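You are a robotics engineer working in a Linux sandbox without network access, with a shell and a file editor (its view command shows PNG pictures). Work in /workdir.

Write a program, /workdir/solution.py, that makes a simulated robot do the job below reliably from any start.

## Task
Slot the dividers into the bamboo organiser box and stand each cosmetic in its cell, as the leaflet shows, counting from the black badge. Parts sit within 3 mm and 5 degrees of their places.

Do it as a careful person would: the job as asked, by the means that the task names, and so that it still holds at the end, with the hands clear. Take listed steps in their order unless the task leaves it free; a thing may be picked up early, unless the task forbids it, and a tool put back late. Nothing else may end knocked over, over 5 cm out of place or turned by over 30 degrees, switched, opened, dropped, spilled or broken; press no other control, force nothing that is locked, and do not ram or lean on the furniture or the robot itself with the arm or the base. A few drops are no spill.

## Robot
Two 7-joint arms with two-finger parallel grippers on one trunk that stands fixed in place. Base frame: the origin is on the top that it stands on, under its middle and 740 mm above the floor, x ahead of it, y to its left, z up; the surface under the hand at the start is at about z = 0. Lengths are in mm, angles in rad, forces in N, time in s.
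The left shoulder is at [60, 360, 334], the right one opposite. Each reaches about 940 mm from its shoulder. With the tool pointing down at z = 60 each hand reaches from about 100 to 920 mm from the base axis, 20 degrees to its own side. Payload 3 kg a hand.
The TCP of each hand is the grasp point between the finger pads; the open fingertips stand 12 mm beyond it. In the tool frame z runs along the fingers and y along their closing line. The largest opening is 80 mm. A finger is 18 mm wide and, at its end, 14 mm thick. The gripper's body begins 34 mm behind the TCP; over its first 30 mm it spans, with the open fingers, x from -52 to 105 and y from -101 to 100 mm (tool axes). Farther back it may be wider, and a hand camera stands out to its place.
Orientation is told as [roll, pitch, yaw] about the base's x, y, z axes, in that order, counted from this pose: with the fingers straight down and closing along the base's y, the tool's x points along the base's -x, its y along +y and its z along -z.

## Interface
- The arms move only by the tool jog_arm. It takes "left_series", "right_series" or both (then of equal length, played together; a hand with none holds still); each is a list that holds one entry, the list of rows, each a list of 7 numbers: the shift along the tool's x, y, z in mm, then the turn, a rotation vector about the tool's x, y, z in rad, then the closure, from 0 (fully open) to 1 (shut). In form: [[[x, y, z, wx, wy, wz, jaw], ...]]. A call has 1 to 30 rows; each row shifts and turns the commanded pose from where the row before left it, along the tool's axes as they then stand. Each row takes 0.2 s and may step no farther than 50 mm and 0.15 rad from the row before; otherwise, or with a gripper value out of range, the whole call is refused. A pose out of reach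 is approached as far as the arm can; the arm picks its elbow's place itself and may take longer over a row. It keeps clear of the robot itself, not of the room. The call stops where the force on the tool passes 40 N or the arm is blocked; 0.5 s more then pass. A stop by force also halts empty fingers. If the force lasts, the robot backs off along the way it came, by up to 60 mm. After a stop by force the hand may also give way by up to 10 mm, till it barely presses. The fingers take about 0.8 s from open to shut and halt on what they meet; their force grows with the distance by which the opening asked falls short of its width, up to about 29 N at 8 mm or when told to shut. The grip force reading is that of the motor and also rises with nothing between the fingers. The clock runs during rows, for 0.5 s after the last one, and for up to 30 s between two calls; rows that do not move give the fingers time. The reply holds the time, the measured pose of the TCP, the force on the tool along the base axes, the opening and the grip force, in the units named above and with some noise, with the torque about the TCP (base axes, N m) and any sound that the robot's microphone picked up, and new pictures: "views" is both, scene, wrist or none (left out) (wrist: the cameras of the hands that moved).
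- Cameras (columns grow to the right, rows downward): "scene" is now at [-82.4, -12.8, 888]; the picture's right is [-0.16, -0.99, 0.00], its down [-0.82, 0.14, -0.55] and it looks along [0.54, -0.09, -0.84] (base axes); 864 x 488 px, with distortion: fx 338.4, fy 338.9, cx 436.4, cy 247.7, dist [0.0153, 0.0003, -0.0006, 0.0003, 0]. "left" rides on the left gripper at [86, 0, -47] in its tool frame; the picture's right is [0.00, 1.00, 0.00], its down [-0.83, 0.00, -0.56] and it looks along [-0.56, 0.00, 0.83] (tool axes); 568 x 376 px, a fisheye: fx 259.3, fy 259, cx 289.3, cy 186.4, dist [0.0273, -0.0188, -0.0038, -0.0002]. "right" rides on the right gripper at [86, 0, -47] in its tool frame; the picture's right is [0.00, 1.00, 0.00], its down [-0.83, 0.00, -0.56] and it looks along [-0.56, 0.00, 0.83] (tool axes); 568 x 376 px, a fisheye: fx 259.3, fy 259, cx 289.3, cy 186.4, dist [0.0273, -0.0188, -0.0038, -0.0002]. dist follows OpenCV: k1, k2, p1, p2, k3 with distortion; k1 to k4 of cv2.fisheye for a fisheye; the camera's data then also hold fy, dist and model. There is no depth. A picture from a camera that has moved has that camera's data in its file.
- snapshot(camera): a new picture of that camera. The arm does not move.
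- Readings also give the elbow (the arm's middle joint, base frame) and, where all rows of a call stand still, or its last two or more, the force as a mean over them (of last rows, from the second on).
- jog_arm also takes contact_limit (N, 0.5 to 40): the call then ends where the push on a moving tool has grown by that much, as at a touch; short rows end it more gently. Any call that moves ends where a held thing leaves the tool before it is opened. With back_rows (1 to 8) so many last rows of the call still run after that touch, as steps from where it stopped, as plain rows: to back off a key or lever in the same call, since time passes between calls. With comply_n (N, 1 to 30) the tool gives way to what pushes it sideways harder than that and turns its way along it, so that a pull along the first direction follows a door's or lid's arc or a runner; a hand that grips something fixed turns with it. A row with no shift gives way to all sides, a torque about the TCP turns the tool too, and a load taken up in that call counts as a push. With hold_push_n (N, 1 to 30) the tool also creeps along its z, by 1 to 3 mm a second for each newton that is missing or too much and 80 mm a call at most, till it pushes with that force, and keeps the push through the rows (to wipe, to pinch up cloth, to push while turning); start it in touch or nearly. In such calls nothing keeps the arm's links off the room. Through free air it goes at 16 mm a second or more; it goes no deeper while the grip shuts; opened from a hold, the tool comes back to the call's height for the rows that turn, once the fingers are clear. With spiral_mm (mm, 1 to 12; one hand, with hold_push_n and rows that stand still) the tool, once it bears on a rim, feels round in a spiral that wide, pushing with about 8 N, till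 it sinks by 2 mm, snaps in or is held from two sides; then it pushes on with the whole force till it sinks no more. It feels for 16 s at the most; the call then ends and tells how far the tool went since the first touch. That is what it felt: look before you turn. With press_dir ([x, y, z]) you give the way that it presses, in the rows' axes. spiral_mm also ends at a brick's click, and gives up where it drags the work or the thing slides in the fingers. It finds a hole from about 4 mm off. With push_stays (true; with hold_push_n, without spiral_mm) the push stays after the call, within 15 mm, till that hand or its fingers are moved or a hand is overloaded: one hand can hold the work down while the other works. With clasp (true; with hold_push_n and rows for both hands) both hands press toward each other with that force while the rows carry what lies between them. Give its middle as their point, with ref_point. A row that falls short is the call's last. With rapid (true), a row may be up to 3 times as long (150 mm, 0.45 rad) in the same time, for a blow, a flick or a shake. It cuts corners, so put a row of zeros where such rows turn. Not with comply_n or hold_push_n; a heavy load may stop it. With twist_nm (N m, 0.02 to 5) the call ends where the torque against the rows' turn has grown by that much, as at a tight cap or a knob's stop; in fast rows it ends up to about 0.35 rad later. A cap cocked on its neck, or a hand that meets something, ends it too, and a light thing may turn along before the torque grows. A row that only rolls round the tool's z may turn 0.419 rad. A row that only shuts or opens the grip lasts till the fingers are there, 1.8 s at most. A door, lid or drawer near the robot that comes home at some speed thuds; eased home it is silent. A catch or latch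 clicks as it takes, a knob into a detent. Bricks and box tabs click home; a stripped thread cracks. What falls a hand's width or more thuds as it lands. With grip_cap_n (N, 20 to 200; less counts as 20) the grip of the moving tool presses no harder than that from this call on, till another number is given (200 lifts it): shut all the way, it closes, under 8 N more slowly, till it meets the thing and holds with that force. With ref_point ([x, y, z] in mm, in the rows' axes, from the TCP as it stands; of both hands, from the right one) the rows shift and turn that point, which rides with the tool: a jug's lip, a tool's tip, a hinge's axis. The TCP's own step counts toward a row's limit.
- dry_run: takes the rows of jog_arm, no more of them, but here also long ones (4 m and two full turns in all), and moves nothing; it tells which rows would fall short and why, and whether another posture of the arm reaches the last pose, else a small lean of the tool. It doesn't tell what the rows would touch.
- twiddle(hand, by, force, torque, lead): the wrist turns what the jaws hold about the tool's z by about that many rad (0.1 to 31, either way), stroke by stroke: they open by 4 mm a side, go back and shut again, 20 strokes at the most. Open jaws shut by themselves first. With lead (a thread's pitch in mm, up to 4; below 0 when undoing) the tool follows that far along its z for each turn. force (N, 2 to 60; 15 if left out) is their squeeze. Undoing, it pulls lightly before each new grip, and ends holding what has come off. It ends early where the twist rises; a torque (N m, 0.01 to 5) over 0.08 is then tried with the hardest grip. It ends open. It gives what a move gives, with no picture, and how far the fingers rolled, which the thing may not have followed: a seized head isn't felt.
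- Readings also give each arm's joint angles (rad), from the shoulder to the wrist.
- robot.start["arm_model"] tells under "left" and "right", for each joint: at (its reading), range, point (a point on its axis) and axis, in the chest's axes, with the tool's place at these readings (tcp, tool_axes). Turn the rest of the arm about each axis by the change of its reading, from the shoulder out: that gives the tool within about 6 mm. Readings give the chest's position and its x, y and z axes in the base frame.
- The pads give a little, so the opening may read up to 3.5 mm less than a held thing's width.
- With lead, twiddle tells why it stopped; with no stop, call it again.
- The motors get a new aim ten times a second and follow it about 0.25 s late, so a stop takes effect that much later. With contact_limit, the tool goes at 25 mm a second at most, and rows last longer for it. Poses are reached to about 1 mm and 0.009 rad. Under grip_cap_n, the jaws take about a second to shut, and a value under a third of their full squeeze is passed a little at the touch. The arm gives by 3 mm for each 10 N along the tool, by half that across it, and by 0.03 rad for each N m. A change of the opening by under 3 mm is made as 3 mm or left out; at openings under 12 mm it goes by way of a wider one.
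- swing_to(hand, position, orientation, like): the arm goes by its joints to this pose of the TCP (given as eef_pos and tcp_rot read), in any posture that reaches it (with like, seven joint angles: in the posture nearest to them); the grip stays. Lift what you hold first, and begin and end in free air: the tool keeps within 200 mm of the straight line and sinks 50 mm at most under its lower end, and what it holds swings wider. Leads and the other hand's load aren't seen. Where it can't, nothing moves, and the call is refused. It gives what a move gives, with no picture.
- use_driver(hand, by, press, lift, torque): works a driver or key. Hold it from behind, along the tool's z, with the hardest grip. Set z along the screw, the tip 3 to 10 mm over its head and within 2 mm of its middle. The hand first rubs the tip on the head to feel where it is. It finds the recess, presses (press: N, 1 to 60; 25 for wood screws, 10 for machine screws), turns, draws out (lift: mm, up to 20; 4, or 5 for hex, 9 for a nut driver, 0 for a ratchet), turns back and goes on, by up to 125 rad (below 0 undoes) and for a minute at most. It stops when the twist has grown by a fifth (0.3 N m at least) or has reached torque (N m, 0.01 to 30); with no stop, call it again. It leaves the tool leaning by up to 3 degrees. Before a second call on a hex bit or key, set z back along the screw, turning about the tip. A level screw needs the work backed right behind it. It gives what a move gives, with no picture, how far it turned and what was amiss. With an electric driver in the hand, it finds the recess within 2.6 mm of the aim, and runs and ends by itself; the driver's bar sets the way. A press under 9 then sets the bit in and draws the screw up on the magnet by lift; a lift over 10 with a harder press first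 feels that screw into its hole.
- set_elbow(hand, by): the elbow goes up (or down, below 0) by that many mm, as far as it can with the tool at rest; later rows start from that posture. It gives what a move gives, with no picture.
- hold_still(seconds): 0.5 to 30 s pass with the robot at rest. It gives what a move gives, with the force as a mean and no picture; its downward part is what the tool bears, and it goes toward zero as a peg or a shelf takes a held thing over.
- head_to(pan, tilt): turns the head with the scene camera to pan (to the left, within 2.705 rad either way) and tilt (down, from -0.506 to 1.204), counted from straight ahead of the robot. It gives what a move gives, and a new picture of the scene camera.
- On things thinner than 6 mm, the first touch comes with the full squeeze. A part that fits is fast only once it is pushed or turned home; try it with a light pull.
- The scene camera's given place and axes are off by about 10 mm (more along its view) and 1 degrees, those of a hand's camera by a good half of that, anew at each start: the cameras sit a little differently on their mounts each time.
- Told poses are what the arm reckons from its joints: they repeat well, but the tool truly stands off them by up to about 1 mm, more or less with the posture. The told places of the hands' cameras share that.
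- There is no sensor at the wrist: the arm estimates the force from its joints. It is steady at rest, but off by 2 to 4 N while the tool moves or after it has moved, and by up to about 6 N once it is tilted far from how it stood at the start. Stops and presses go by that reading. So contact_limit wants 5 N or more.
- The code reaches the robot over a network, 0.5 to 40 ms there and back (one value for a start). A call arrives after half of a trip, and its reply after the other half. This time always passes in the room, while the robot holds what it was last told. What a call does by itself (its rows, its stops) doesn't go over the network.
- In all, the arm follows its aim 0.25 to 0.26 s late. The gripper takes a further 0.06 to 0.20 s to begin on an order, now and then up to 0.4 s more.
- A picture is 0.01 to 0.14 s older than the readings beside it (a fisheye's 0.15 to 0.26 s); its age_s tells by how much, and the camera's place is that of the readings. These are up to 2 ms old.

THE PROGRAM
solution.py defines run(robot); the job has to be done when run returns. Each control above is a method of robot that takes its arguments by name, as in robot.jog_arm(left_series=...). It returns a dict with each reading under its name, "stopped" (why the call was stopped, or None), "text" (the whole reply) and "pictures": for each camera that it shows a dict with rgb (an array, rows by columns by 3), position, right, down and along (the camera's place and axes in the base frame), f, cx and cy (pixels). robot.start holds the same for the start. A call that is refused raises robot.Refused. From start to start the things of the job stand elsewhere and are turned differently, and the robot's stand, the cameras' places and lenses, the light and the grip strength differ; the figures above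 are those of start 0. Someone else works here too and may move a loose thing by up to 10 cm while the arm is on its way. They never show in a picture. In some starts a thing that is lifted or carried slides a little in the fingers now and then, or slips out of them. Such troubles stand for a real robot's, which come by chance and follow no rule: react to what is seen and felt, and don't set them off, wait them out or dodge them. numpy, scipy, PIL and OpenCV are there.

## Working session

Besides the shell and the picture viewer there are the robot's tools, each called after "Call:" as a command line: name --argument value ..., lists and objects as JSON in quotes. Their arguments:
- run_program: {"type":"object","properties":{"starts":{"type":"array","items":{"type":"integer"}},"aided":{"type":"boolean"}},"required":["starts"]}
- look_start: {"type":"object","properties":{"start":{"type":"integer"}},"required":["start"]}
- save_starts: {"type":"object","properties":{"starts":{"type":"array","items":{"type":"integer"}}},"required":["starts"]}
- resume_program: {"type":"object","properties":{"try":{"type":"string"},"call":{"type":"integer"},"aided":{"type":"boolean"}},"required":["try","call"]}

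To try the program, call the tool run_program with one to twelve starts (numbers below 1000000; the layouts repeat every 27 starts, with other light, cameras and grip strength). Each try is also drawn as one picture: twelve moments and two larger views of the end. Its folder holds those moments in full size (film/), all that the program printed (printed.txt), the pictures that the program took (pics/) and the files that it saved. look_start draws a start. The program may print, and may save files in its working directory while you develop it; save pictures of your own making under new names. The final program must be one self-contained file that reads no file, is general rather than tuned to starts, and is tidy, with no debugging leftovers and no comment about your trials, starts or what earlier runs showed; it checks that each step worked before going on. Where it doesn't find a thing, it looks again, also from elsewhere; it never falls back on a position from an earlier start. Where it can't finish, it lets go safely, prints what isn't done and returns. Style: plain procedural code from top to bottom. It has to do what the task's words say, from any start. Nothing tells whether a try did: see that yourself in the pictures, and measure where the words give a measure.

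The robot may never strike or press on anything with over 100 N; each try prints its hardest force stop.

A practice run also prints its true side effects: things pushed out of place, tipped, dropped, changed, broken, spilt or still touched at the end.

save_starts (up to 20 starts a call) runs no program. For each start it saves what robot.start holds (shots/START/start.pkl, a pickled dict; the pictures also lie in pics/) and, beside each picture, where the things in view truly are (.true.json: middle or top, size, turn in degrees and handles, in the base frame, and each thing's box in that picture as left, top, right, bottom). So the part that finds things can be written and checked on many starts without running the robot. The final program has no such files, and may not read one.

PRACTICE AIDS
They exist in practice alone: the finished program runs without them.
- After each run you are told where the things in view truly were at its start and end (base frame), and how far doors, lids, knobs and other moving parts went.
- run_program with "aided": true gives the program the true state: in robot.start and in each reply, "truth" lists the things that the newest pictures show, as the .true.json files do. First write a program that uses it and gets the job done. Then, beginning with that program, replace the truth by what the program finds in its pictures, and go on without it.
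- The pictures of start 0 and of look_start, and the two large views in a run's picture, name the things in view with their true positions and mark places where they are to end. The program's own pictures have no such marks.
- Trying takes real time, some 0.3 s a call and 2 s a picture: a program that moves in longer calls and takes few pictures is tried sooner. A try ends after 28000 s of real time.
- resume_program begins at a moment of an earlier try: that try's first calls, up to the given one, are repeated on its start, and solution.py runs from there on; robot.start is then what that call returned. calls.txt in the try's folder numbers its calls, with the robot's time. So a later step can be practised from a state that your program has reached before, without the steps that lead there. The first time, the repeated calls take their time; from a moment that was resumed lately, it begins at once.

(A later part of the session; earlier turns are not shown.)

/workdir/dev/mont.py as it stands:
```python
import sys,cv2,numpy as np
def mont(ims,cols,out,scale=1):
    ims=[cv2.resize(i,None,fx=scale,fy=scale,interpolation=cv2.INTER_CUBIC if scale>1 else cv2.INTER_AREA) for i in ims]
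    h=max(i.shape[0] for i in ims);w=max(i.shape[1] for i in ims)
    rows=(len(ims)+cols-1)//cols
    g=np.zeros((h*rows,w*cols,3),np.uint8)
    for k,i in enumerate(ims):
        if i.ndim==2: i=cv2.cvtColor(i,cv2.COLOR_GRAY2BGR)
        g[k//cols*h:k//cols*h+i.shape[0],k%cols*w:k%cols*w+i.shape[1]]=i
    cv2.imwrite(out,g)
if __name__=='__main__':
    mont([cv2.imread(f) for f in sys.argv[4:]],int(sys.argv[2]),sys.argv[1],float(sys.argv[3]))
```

```bash
cd /workdir && ls . dev runs && cat dev/v0.py dev/cal0.py dev/lib1.py
```

```text
.:
dev
pics
runs
shots
solution.py
start0

dev:
cal.pkl
cal0.py
col.pkl
col.py
lib0.py
lib1.py
m.png
m2.png
mont.py
over.py
over0.png
over1.png
over2.png
t.py
v0.py

runs:
002_start1
004_start0
005_start0
006_start0
006_start1
006_start10
006_start2
006_start3
006_start7
007_start0
import numpy as np, cv2, pickle
from scipy.spatial.transform import Rotation as Rot
from scipy.optimize import least_squares
from scipy.ndimage import map_coordinates
DOWN = np.diag([-1.0, 1.0, -1.0])
def mkview(r,fix=np.zeros(7)):
    h=list(r['pictures'])[0]; p=r['pictures'][h]
    A=np.stack([p['right'],p['down'],p['along']],1); A=Rot.from_matrix(A).as_matrix()
    v=dict(p); v['hand']=h; v['A0']=A; v['r']=r
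    v['img']=cv2.GaussianBlur(p['rgb'].astype(np.float32),(0,0),0.6)
    return fixed(v,fix)
def fixed(v,fix):
    v=dict(v); v['o']=v['position']+v['A0']@fix[:3]; v['A']=v['A0']@Rot.from_rotvec(fix[3:6]).as_matrix(); v['s']=1+(fix[6] if len(fix)>6 else 0); v['dc']=fix[7:9] if len(fix)>7 else np.zeros(2); return v
def project(v,P):
    c=(P-v['o'])@v['A']; x,y,z=c[...,0],c[...,1],c[...,2]; r=np.hypot(x,y)+1e-9; k=v['dist']
    if v['model']=='fisheye':
        t=np.arctan2(r,z); t2=t*t; g=t*(1+t2*(k[0]+t2*(k[1]+t2*(k[2]+t2*k[3]))))/r
    else:
        r2=(r/z)**2; g=(1+r2*(k[0]+r2*k[1]))/z
    g=g*v['s']
    return np.stack([v['cx']+v['f']*g*x,v['cy']+v['fy']*g*y],-1)+v['dc']
def sample(img,uv):
    s=uv.shape[:-1]; uv=uv.reshape(-1,s[-1],2).astype(np.float32)
    return cv2.remap(img,uv[...,0],uv[...,1],cv2.INTER_CUBIC).reshape(s+img.shape[2:])
def rect(a,b,z,step=4):
    P=[];T=[]
    for s in(-1,1):
        for x in np.arange(-a+4,a-3,step): P.append([x,s*b,z]);T.append([1,0,0])
        for y in np.arange(-b+4,b-3,step): P.append([s*a,y,z]);T.append([0,1,0])
    return np.array(P,float),np.array(T,float)
def plane(v,o,ex,ey,w,h,res):
    X,Y=np.meshgrid(np.arange(-w/2,w/2,res),np.arange(-h/2,h/2,res))
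    P=np.array(o)+X[...,None]*np.array(ex)+Y[...,None]*np.array(ey)
    return np.clip(sample(v['rgb'].astype(np.float32),project(v,P)),0,255).astype(np.uint8)[...,::-1].copy()
def search(v,P,T,reach):
    uv=project(v,P); t=project(v,P+T*0.5)-uv; t/=np.linalg.norm(t,axis=1)[:,None]; n=t[:,::-1]*[1,-1]
    s=np.arange(-reach,reach+.01,0.25)
    I=sum(sample(v['img'],uv[:,None]+k*t[:,None]+s[None,:,None]*n[:,None]) for k in(-1,0,1))/3
    g=np.linalg.norm(I[:,4:]-I[:,:-4],axis=2); i=g.argmax(1)
    ok=(g.max(1)>8)&(i>0)&(i<g.shape[1]-1)&(uv[:,1]>3)&(uv[:,1]<250)&(np.hypot(uv[:,0]-v['cx'],uv[:,1]-v['cy'])<265)
    return uv+s[i+2,None]*n,n,ok
import sys; sys.path.insert(0,'dev')
from v0 import *
P1,T1=rect(84,64,0);P2,T2=rect(78,58,0)
N=np.vstack([np.sign(P1)*(1-np.abs(T1)),-np.sign(P2)*(1-np.abs(T2))]); T=np.vstack([T1,T2]); P=np.vstack([P1,P2])
def edges(v,c,R,reach):
    W=P@R.T+c; ray=W-v['o']; d=np.linalg.norm(ray,axis=1); m=np.cross(T@R.T,ray); m/=np.linalg.norm(m,axis=1)[:,None]; m*=np.sign((m*(N@R.T)).sum(1))[:,None]
    px=d/v['f']; s=np.arange(-reach-1,reach+1.01,0.25)
    uv=project(v,W[:,None]+(s[None]*px[:,None])[...,None]*m[:,None]); I=sample(v['img'],uv)
    L=I[...,1]-I[...,2]
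    g=(L[:,:-8]-L[:,8:]) if reach>2 else np.linalg.norm(I[:,:-8]-I[:,8:],axis=2)
    i=g.argmax(1); u=uv[:,len(s)//2]
    ok=(g.max(1)>6)&(i>0)&(i<g.shape[1]-1)&(u[:,1]>3)&(u[:,1]<250)&(np.hypot(u[:,0]-v['cx'],u[:,1]-v['cy'])<265)
    return W[ok],m[ok],(s[i+4]*px)[ok],px[ok]
def calib(V,c,yaw):
    fix=np.zeros(6); c=np.array(c,float)
    for reach in (20,14,10,6,4,3,2,2,2):
        R=Rot.from_euler('z',yaw).as_matrix(); J=[];b=[]
        for v in V:
            v=fixed(v,fix); W,m,s,px=edges(v,c,R,reach)
            J.append(np.hstack([m,np.cross(W-c,m)[:,2:],-m@v['A'],-np.cross(W-v['o'],m)@v['A']])/px[:,None]); b.append(s/px)
        J=np.vstack(J);b=np.concatenate(b); x=np.zeros(10)
        pr=np.array([0,0,0,0,.3,.3,.3,150,150,150])*reach
        for k in range(8):
            w=1/np.sqrt(1+((b-J@x)/(reach/5))**2)
            x=np.linalg.lstsq(np.vstack([J*w[:,None],np.diag(pr)]),np.r_[b*w,-pr*np.r_[0,0,0,0,fix]],rcond=None)[0]
        c+=x[:3];yaw+=x[3];fix+=x[4:]
    return fix,c,yaw,np.median(np.abs(b-J@x))
if __name__=='__main__':
  res={}
  for s in (0,2,3,10,1,7):
    out=pickle.load(open(f'runs/006_start{s}/out.pkl','rb'))
    b=[t for t in out[0]['truth'] if 'box' in t['name']][0]
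    for h in('right','left'):
      V=[mkview(r) for r in out if r['tag'] in('calib',) and h in r['pictures']]
      fix,c,yaw,mad=calib(V,[*b['centre'][:2],50],np.radians(b['yaw']))
      print(s,h,np.round(c,2),np.round(np.degrees(yaw),2),np.round(fix[:3],2),np.round(np.degrees(fix[3:]),2),round(mad,3)); res[s,h]=fix
  pickle.dump(res,open('dev/cal.pkl','wb'))
import numpy as np, cv2, pickle
from scipy.spatial.transform import Rotation as Rot
DOWN = np.diag([-1.0, 1.0, -1.0])
S = {}
def ori(yaw=0.0, pitch=0.0, roll=0.0):
    return Rot.from_euler('xyz', [roll, pitch, yaw]).as_matrix() @ DOWN
def pose(r, hand):
    return np.array(r[hand + '_eef_pos'], float), Rot.from_euler('xyz', r[hand + '_tcp_rot']).as_matrix() @ DOWN
def init(robot):
    S['robot']=robot; S['r']=robot.start; S['out']=[]
    for h in ('left','right'):
        S[h]=dict(p=np.array(robot.start[h+'_eef_pos']),a=np.zeros(3),gap=80.)
def move(h,p=None,yaw=None,pitch=0.,roll=0.,gap=None,step=40.,still=0,**kw):
    A=S[h]; p=A['p'] if p is None else np.array(p,float)
    a=A['a'] if yaw is None else np.array([yaw,pitch,roll])
    if gap is not None: A['gap']=gap
    n=max(1,int(np.ceil(np.linalg.norm(p-A['p'])/step)),int(np.ceil(np.abs(a-A['a']).sum()/0.14)))
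    way=[(A['p']+(p-A['p'])*i/n,ori(*(A['a']+(a-A['a'])*i/n))) for i in range(n+1)]
    way+=[way[-1]]*still
    rows=[[*map(float,R0.T@(p1-p0)),*map(float,Rot.from_matrix(R0.T@R1).as_rotvec()),1-A['gap']/80] for (p0,R0),(p1,R1) in zip(way,way[1:])]
    for i in range(0,len(rows),30):
        r=S['r']=S['robot'].jog_arm(**{h+'_series':[rows[i:i+30]]},**kw)
        if r['stopped']: break
    q,Q=pose(r,h)
    extra=[l for l in r['text'].split('\n') if not l.startswith(('left','right','chest','head','clock'))]
    if r['stopped']:
        d=p-A['p']; t=np.clip((q-A['p'])@d/(d@d),0,1) if d@d>1 else 1
        A['p']=A['p']+d*t; A['a']=A['a']+(a-A['a'])*t
    else: A['p']=p; A['a']=a
    log(r['clock'],h,np.round(p,1),'err',np.round(q-p,1),np.round(Rot.from_matrix(Q@ori(*a).T).as_rotvec(),3),'F',r[h+'_force'],'gap',r[h+'_finger_gap'],r[h+'_finger_force'],extra)
    return r
def shot(h,tag=''):
    r=S['robot'].snapshot(camera=h); r['state']={k:v for k,v in S['r'].items() if k not in('pictures','truth')}; r['tag']=tag; S['out'].append(r); return r
def log(*a):
    with open('log.txt','a') as f: print(*a,file=f)
```

```bash
cd /workdir && cat solution.py && ls runs/006_start0 runs/006_start0/pics | head -80
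```

```text
import numpy as np, cv2, pickle
from scipy.spatial.transform import Rotation as Rot
DOWN = np.diag([-1.0, 1.0, -1.0])
S = {}
def ori(yaw=0.0, pitch=0.0, roll=0.0):
    return Rot.from_euler('xyz', [roll, pitch, yaw]).as_matrix() @ DOWN
def pose(r, hand):
    return np.array(r[hand + '_eef_pos'], float), Rot.from_euler('xyz', r[hand + '_tcp_rot']).as_matrix() @ DOWN
def init(robot):
    S['robot']=robot; S['r']=robot.start; S['out']=[]
    for h in ('left','right'):
        S[h]=dict(p=np.array(robot.start[h+'_eef_pos']),a=np.zeros(3),gap=80.)
def move(h,p=None,yaw=None,pitch=0.,roll=0.,gap=None,step=40.,still=0,**kw):
    A=S[h]; p=A['p'] if p is None else np.array(p,float)
    a=A['a'] if yaw is None else np.array([yaw,pitch,roll])
    if gap is not None: A['gap']=gap
    n=max(1,int(np.ceil(np.linalg.norm(p-A['p'])/step)),int(np.ceil(np.abs(a-A['a']).sum()/0.14)))
    way=[(A['p']+(p-A['p'])*i/n,ori(*(A['a']+(a-A['a'])*i/n))) for i in range(n+1)]
    way+=[way[-1]]*still
    rows=[[*map(float,R0.T@(p1-p0)),*map(float,Rot.from_matrix(R0.T@R1).as_rotvec()),1-A['gap']/80] for (p0,R0),(p1,R1) in zip(way,way[1:])]
    for i in range(0,len(rows),30):
        r=S['r']=S['robot'].jog_arm(**{h+'_series':[rows[i:i+30]]},**kw)
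        if r['stopped']: break
    q,Q=pose(r,h)
    extra=[l for l in r['text'].split('\n') if not l.startswith(('left','right','chest','head','clock'))]
    if r['stopped']:
        d=p-A['p']; t=np.clip((q-A['p'])@d/(d@d),0,1) if d@d>1 else 1
        A['p']=A['p']+d*t; A['a']=A['a']+(a-A['a'])*t
    else: A['p']=p; A['a']=a
    log(r['clock'],h,np.round(p,1),'err',np.round(q-p,1),np.round(Rot.from_matrix(Q@ori(*a).T).as_rotvec(),3),'F',r[h+'_force'],'gap',r[h+'_finger_gap'],r[h+'_finger_force'],extra)
    return r
def shot(h,tag=''):
    r=S['robot'].snapshot(camera=h); r['state']={k:v for k,v in S['r'].items() if k not in('pictures','truth')}; r['tag']=tag; S['out'].append(r); return r
def log(*a):
    with open('log.txt','a') as f: print(*a,file=f)
def run(robot):
    init(robot)
    try: job(robot)
    finally: pickle.dump(S['out'], open('out.pkl', 'wb'))
def tr(tag):
    r=shot('right',tag)
    return [(t['name'][:2],t['centre'],t['yaw'],t['tilt']) for t in r['truth'] if abs(t['centre'][1]+100)<90]
def job(robot):
    h='right'
    r=robot.dry_run(right_series=[[[0,0,50,0,0,0,0],[-600,0,0,0,0,0,0],[600,0,0,0,0,3.0,0]]]); log(r)
    r=robot.dry_run(right_series=[[[0,0,50,0,0,0,0],[0,0,0,0,0,-3.3,0]]]); log(r)
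    r=robot.dry_run(right_series=[[[0,0,50,0,0,0,0],[-50,500,0,0,0,0,0]]]); log(r)
    move('left',[450,420,330])
    for c,g,y,offs in (((620,-330),(580,-100),np.pi/2,[(0,1),(0,2),(0,3),(0,-1),(0,-2),(0,-3),(1,0),(2,0),(3,0),(-2,0),(-3,0),(0,0)]),((565,-330),(540,-100),np.pi/2,[(0,0)]),((505,-330),(560,-100),0,[(1,0),(2,0),(3,0),(-1,0),(-2,0),(-3,0),(0,1),(0,2),(0,3),(0,-2),(0,-3),(0,0)])):
        move(h,[*c,130],np.pi/2,gap=30); move(h,[*c,41],step=15); move(h,gap=0); shot(h,'gripped'); move(h,[*c,100],step=20)
        move(h,[*g,100],y)
        for o in offs:
            q=np.add(g,o)
            move(h,[*q,88],still=1); a=S['r']['right_eef_pos']
            r=move(h,[*q,45],step=3,contact_limit=7)
            log('  RES',o,a,r['right_eef_pos'],r['right_force'],r['right_wrist_torque'],tr('ins'))
            if o!=(0,0): move(h,[*q,88],step=10)
        move(h,gap=16); move(h,[*g,100],still=1)
    move(h,[560,-215,100],0,gap=0); move(h,[560,-215,52]); r=move(h,[560,-190,52],step=2,contact_limit=12); log('  RES push',r['right_eef_pos'],r['right_force'],tr('push'))
    move(h,[560,-215,52]); move(h,[500,-300,250],gap=40)
    move('left',[480,150,230],-np.pi/2,-np.pi/4,gap=50)
    move('right',[480,-100,170],np.pi/2,-np.pi/4)
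    move('left',[480,-100+70,170+70]); move('left',[480,-100+28,170+28],step=5,contact_limit=8,still=1); shot('scene','pass'); shot('left','pass'); shot('right','pass'); log(S['r']['text'])
    move('left',[480,0,270]); move('left',[480,250,300]); move('right',[480,-200,250],0)
    for ya,yb,dx in ((0,-np.pi,37),(np.pi,0,-37)):
        move('right',[480,-200,250],ya); move('left',[480,250,300],yb)
        move('right',[480-dx,-100,170],ya,0,np.pi/4*np.cos(ya)); move('left',[480+dx,0,260],yb,0,-np.pi/4*np.cos(yb))
        move('left',[480+dx,-100+17,170+3.5],step=5,contact_limit=8,still=1); shot('scene','pass'); shot('left','pass'); shot('right','pass'); log(S['r']['text'])
        move('left',[480+dx,0,260]); move('left',[480,250,300],yb); move('right',[480,-200,250],ya)
runs/006_start0:
calls.txt
film
film.png
out.pkl
pics
printed.txt
solution.py

runs/006_start0/pics:
000_left.json
000_left.png
000_right.json
000_right.png
000_scene.json
000_scene.png
003_scene.json
003_scene.png
005_right.json
005_right.png
008_right.json
008_right.png
010_right.json
010_right.png
013_right.json
013_right.png
017_right.json
017_right.png
026_right.json
026_right.png
032_right.json
032_right.png
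036_right.json
036_right.png
045_right.json
045_right.png
051_right.json
051_right.png
056_right.json
056_right.png
064_right.json
064_right.png
070_right.json
070_right.png
075_right.json
075_right.png
083_right.json
083_right.png
089_right.json
089_right.png
094_right.json
094_right.png
102_right.json
102_right.png
108_right.json
108_right.png
112_right.json
112_right.png
117_left.json
117_left.png
120_left.json
120_left.png
122_left.json
122_left.png
124_left.json
124_left.png
127_left.json
127_left.png
135_left.json
135_left.png
139_left.json
139_left.png
141_left.json
141_left.png
149_left.json
149_left.png
154_left.json
154_left.png
156_left.json
156_left.png
```

View /workdir/start0/pics/000_scene.png

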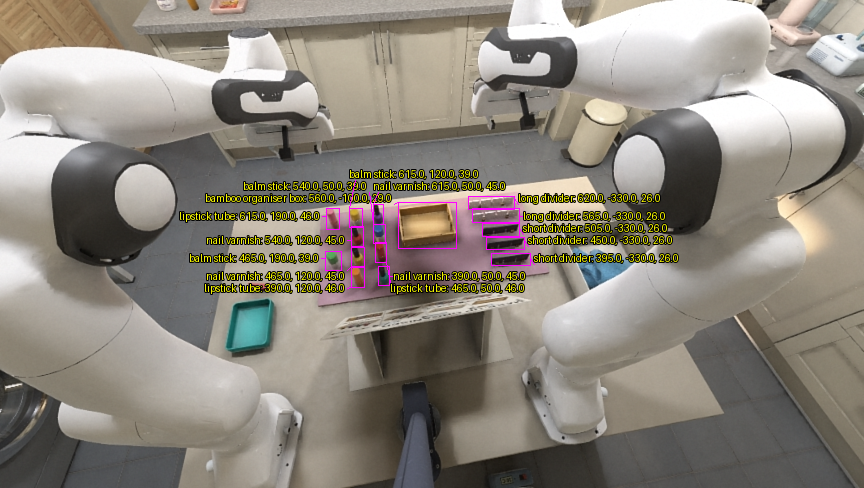

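```bash
cd /workdir && P=runs/006_start0/pics && python3 dev/mont.py dev/m.png 3 1.0 $P/005_right.png $P/013_right.png $P/026_right.png $P/032_right.png $P/036_right.png $P/070_right.png $P/127_left.png $P/135_left.png $P/139_left.png; python3 - <<'E'
import pickle
out=pickle.load(open('/workdir/runs/006_start0/out.pkl','rb'))
print([(i,r.get('tag'),list(r['pictures'])) for i,r in enumerate(out)])
for t in out[0]['truth']: print(t)
E
```

```text
[(0, 'start', ['scene']), (1, 'calib', ['right']), (2, 'calib', ['right']), (3, 'calib', ['right']), (4, 'calib', ['right']), (5, 'divhover', ['right']), (6, 'divheld', ['right']), (7, 'divdone', ['right']), (8, 'divhover', ['right']), (9, 'divheld', ['right']), (10, 'divdone', ['right']), (11, 'divhover', ['right']), (12, 'divheld', ['right']), (13, 'divdone', ['right']), (14, 'divhover', ['right']), (15, 'divheld', ['right']), (16, 'divdone', ['right']), (17, 'divhover', ['right']), (18, 'divheld', ['right']), (19, 'divdone', ['right']), (20, 'leaflet', ['right']), (21, 'calib', ['left']), (22, 'calib', ['left']), (23, 'calib', ['left']), (24, 'calib', ['left']), (25, 'coshover', ['left']), (26, 'cosheld', ['left']), (27, 'cosdone', ['left']), (28, 'coshover', ['left']), (29, 'cosheld', ['left']), (30, 'cosdone', ['left']), (31, 'coshover', ['left']), (32, 'cosheld', ['left']), (33, 'cosdone', ['left']), (34, 'coshover', ['left']), (35, 'cosheld', ['left']), (36, 'cosdone', ['left']), (37, 'coshover', ['left']), (38, 'cosheld', ['left']), (39, 'cosdone', ['left']), (40, 'coshover', ['left']), (41, 'cosheld', ['left']), (42, 'cosdone', ['left']), (43, 'coshover', ['left']), (44, 'cosheld', ['left']), (45, 'cosdone', ['left']), (46, 'coshover', ['left']), (47, 'cosheld', ['left']), (48, 'cosdone', ['left']), (49, 'coshover', ['left']),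 (50, 'cosheld', ['left']), (51, 'cosdone', ['left']), (52, 'coshover', ['left']), (53, 'cosheld', ['left']), (54, 'cosdone', ['left']), (55, 'end', ['left']), (56, 'end', ['scene'])]
{'name': 'bamboo organiser box', 'centre': [560.0, -100.0, 29.0], 'size': [168.0, 128.0, 42.0], 'yaw': 90.0, 'tilt': 0, 'foot_top_z': [8.0, 50.0]}
{'name': 'long divider', 'centre': [620.0, -330.0, 26.0], 'size': [155.0, 4.0, 36.0], 'yaw': 90.0, 'tilt': 0, 'foot_top_z': [8.0, 44.0]}
{'name': 'long divider', 'centre': [565.0, -330.0, 26.0], 'size': [155.0, 4.0, 36.0], 'yaw': 90.0, 'tilt': 0, 'foot_top_z': [8.0, 44.0]}
{'name': 'short divider', 'centre': [505.0, -330.0, 26.0], 'size': [115.0, 4.0, 36.0], 'yaw': 90.0, 'tilt': 0, 'foot_top_z': [8.0, 44.0]}
{'name': 'short divider', 'centre': [450.0, -330.0, 26.0], 'size': [115.0, 4.0, 36.0], 'yaw': 90.0, 'tilt': 0, 'foot_top_z': [8.0, 44.0]}
{'name': 'short divider', 'centre': [395.0, -330.0, 26.0], 'size': [115.0, 4.0, 36.0], 'yaw': 90.0, 'tilt': 0, 'foot_top_z': [8.0, 44.0]}
{'name': 'nail varnish', 'centre': [540.0, 120.0, 45.0], 'size': [30.0, 30.0, 74.0], 'yaw': 90.0, 'tilt': 0, 'foot_top_z': [8.0, 82.0]}
{'name': 'nail varnish', 'centre': [390.0, 50.0, 45.0], 'size': [30.0, 30.0, 74.0], 'yaw': 90.0, 'tilt': 0, 'foot_top_z': [8.0, 82.0]}
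{'name': 'nail varnish', 'centre': [615.0, 50.0, 45.0], 'size': [30.0, 30.0, 74.0], 'yaw': 90.0, 'tilt': 0, 'foot_top_z': [8.0, 82.0]}
{'name': 'nail varnish', 'centre': [465.0, 120.0, 45.0], 'size': [30.0, 30.0, 74.0], 'yaw': 90.0, 'tilt': 0, 'foot_top_z': [8.0, 82.0]}
{'name': 'lipstick tube', 'centre': [615.0, 190.0, 46.0], 'size': [24.0, 24.0, 76.0], 'yaw': 90.0, 'tilt': 0, 'foot_top_z': [8.0, 84.0]}
{'name': 'lipstick tube', 'centre': [465.0, 50.0, 46.0], 'size': [24.0, 24.0, 76.0], 'yaw': 90.0, 'tilt': 0, 'foot_top_z': [8.0, 84.0]}
{'name': 'lipstick tube', 'centre': [390.0, 120.0, 46.0], 'size': [24.0, 24.0, 76.0], 'yaw': 90.0, 'tilt': 0, 'foot_top_z': [8.0, 84.0]}
{'name': 'balm stick', 'centre': [465.0, 190.0, 39.0], 'size': [29.0, 29.0, 62.0], 'yaw': 90.0, 'tilt': 0, 'foot_top_z': [8.0, 70.0]}
{'name': 'balm stick', 'centre': [540.0, 50.0, 39.0], 'size': [29.0, 29.0, 62.0], 'yaw': 90.0, 'tilt': 0, 'foot_top_z': [8.0, 70.0]}
{'name': 'balm stick', 'centre': [615.0, 120.0, 39.0], 'size': [29.0, 29.0, 62.0], 'yaw': 90.0, 'tilt': 0, 'foot_top_z': [8.0, 70.0]}
```

View /workdir/dev/m.png

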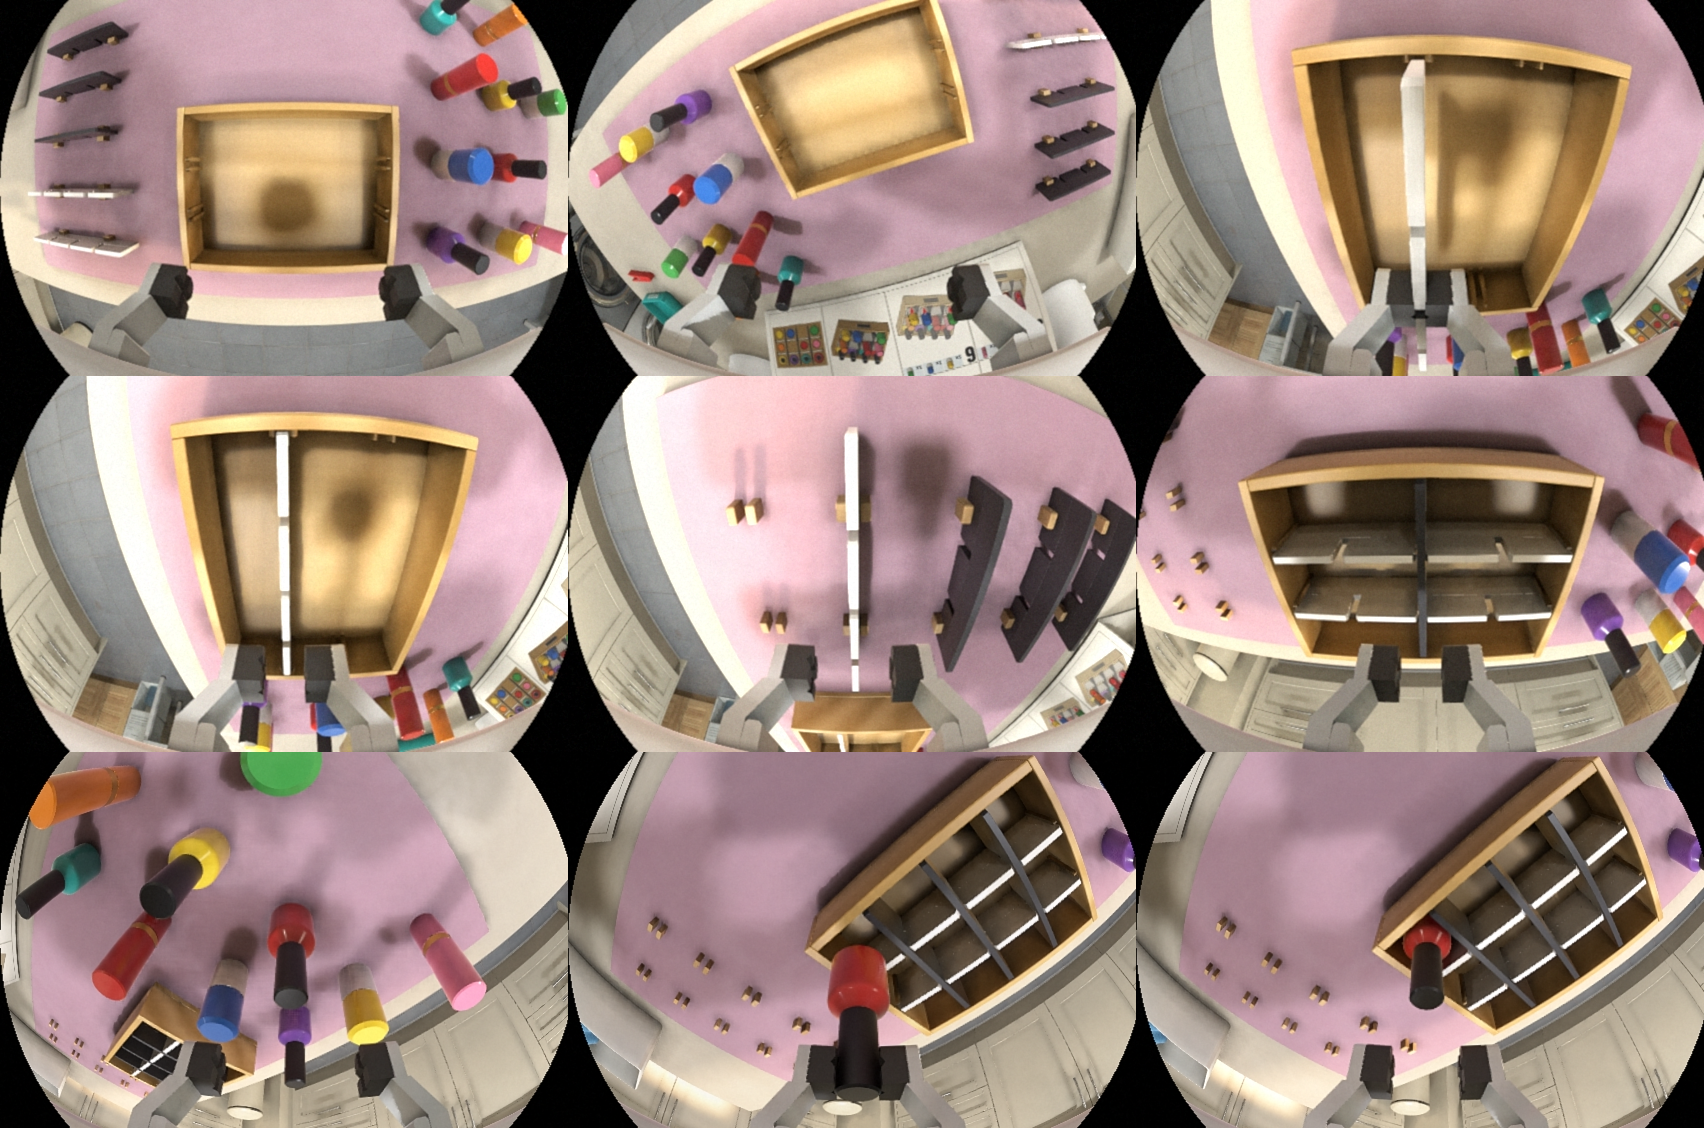

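```bash
cd /workdir && python3 dev/mont.py dev/m.png 2 1.4 runs/006_start0/pics/112_right.png runs/006_start7/pics/11?_right.png runs/006_start3/pics/11?_right.png runs/006_start10/pics/11?_right.png; sed -n 1,8p runs/006_start0/calls.txt | cut -c1-300; cat dev/mont.py; cat dev/col.py | head -40
```

```text
1 2.1 s jog_arm
2 3.9 s jog_arm
3 3.9 s snapshot
4 7.2 s jog_arm
5 7.2 s snapshot
6 10.6 s jog_arm
7 10.6 s snapshot
8 14.1 s jog_arm
import sys,cv2,numpy as np
def mont(ims,cols,out,scale=1):
    ims=[cv2.resize(i,None,fx=scale,fy=scale,interpolation=cv2.INTER_CUBIC if scale>1 else cv2.INTER_AREA) for i in ims]
    h=max(i.shape[0] for i in ims);w=max(i.shape[1] for i in ims)
    rows=(len(ims)+cols-1)//cols
    g=np.zeros((h*rows,w*cols,3),np.uint8)
    for k,i in enumerate(ims):
        if i.ndim==2: i=cv2.cvtColor(i,cv2.COLOR_GRAY2BGR)
        g[k//cols*h:k//cols*h+i.shape[0],k%cols*w:k%cols*w+i.shape[1]]=i
    cv2.imwrite(out,g)
if __name__=='__main__':
    mont([cv2.imread(f) for f in sys.argv[4:]],int(sys.argv[2]),sys.argv[1],float(sys.argv[3]))
import sys; sys.path.insert(0,'dev')
from v0 import *
cal=pickle.load(open('dev/cal.pkl','rb'))
names=['red','teal','purple','yellow','pink','red','orange','green','blue','yellow']
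def sd(P,s):
    c,R,h,rho,_=s; q=np.abs((P-c)@R)-h; a=q[...,:2]+rho
    r=np.linalg.norm(np.maximum(a,0),axis=-1)+np.minimum(a.max(-1),0)-rho
    return np.hypot(np.maximum(r,0),np.maximum(q[...,2],0))+np.minimum(np.maximum(r,q[...,2]),0)
data=[]
rng=np.random.default_rng(0)
for s in (0,1,2,3,10,7):
    out=pickle.load(open(f'runs/006_start{s}/out.pkl','rb')); T=out[0]['truth']; SO=[]; k=0
    for t in T:
        c=np.array(t['centre']); R=Rot.from_euler('z',t['yaw'],degrees=True).as_matrix(); n=t['name']
        cyl=lambda r,a,b,l:(np.array([c[0],c[1],8+(a+b)/2]),R,np.array([r,r,(b-a)/2]),r,l)
        if 'box' in n: SO.append((c,R,np.array(t['size'])/2,0,'box')); bc,bR=c,R
        elif 'div' in n: SO.append((c,R,np.array(t['size'])/2,0,'white' if 'long' in n else 'black'))
        else:
            SO+={'n':[cyl(14.5,0,30,names[k]),cyl(8,30,74,'cap')],'l':[cyl(12,0,76,names[k])],'b':[cyl(14.3,0,28,'body'),cyl(14.3,28,61,names[k])]}[n[0]]; k+=1
    SO.append((bc+bR@[5,75,-25],bR,np.array([310,150,4]),0,'mat')); SO.append((bc+bR@[0,-110,-33],bR,np.array([400,12,4]),0,'table'))
    for r in [r for r in out if r['tag']=='calib']+[[r for r in out if r['tag']==t][0] for t in('divhover','coshover')]:
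        h=list(r['pictures'])[0]; v=mkview(r,cal[s,h])
        so=[x for x in SO if h=='right' or x[4] not in('white','black')]
        d=rng.normal(size=(40000,3)); d/=np.linalg.norm(d,axis=1)[:,None]; uv=project(v,v['o']+d)
        ok=(d@v['A'][:,2]>.5)&(uv[:,1]>3)&(uv[:,1]<245)&(np.abs(uv[:,0]-v['cx'])<250)&(d[:,2]<-.4); d=d[ok];uv=uv[ok]
        labs=[]
        for off in([.012,0,0],[-.012,0,0],[0,.012,0],[0,-.012,0]):
            e=d+v['A']@off; t=np.zeros(len(d))
            for i in range(22): D=np.array([sd(v['o']+e*t[:,None],x) for x in so]); t=np.minimum(t+D.min(0),2000)
            labs.append(np.where(D.min(0)<.5,D.argmin(0),-1))
        labs=np.array(labs); ok=(labs==labs[0]).all(0)&(labs[0]>=0); rgb=sample(v['img'],uv[None])[0]
        data.append((s,h,rgb[ok],np.array([so[i][4] for i in labs[0][ok]])))
pickle.dump(data,open('dev/col.pkl','wb'))
```

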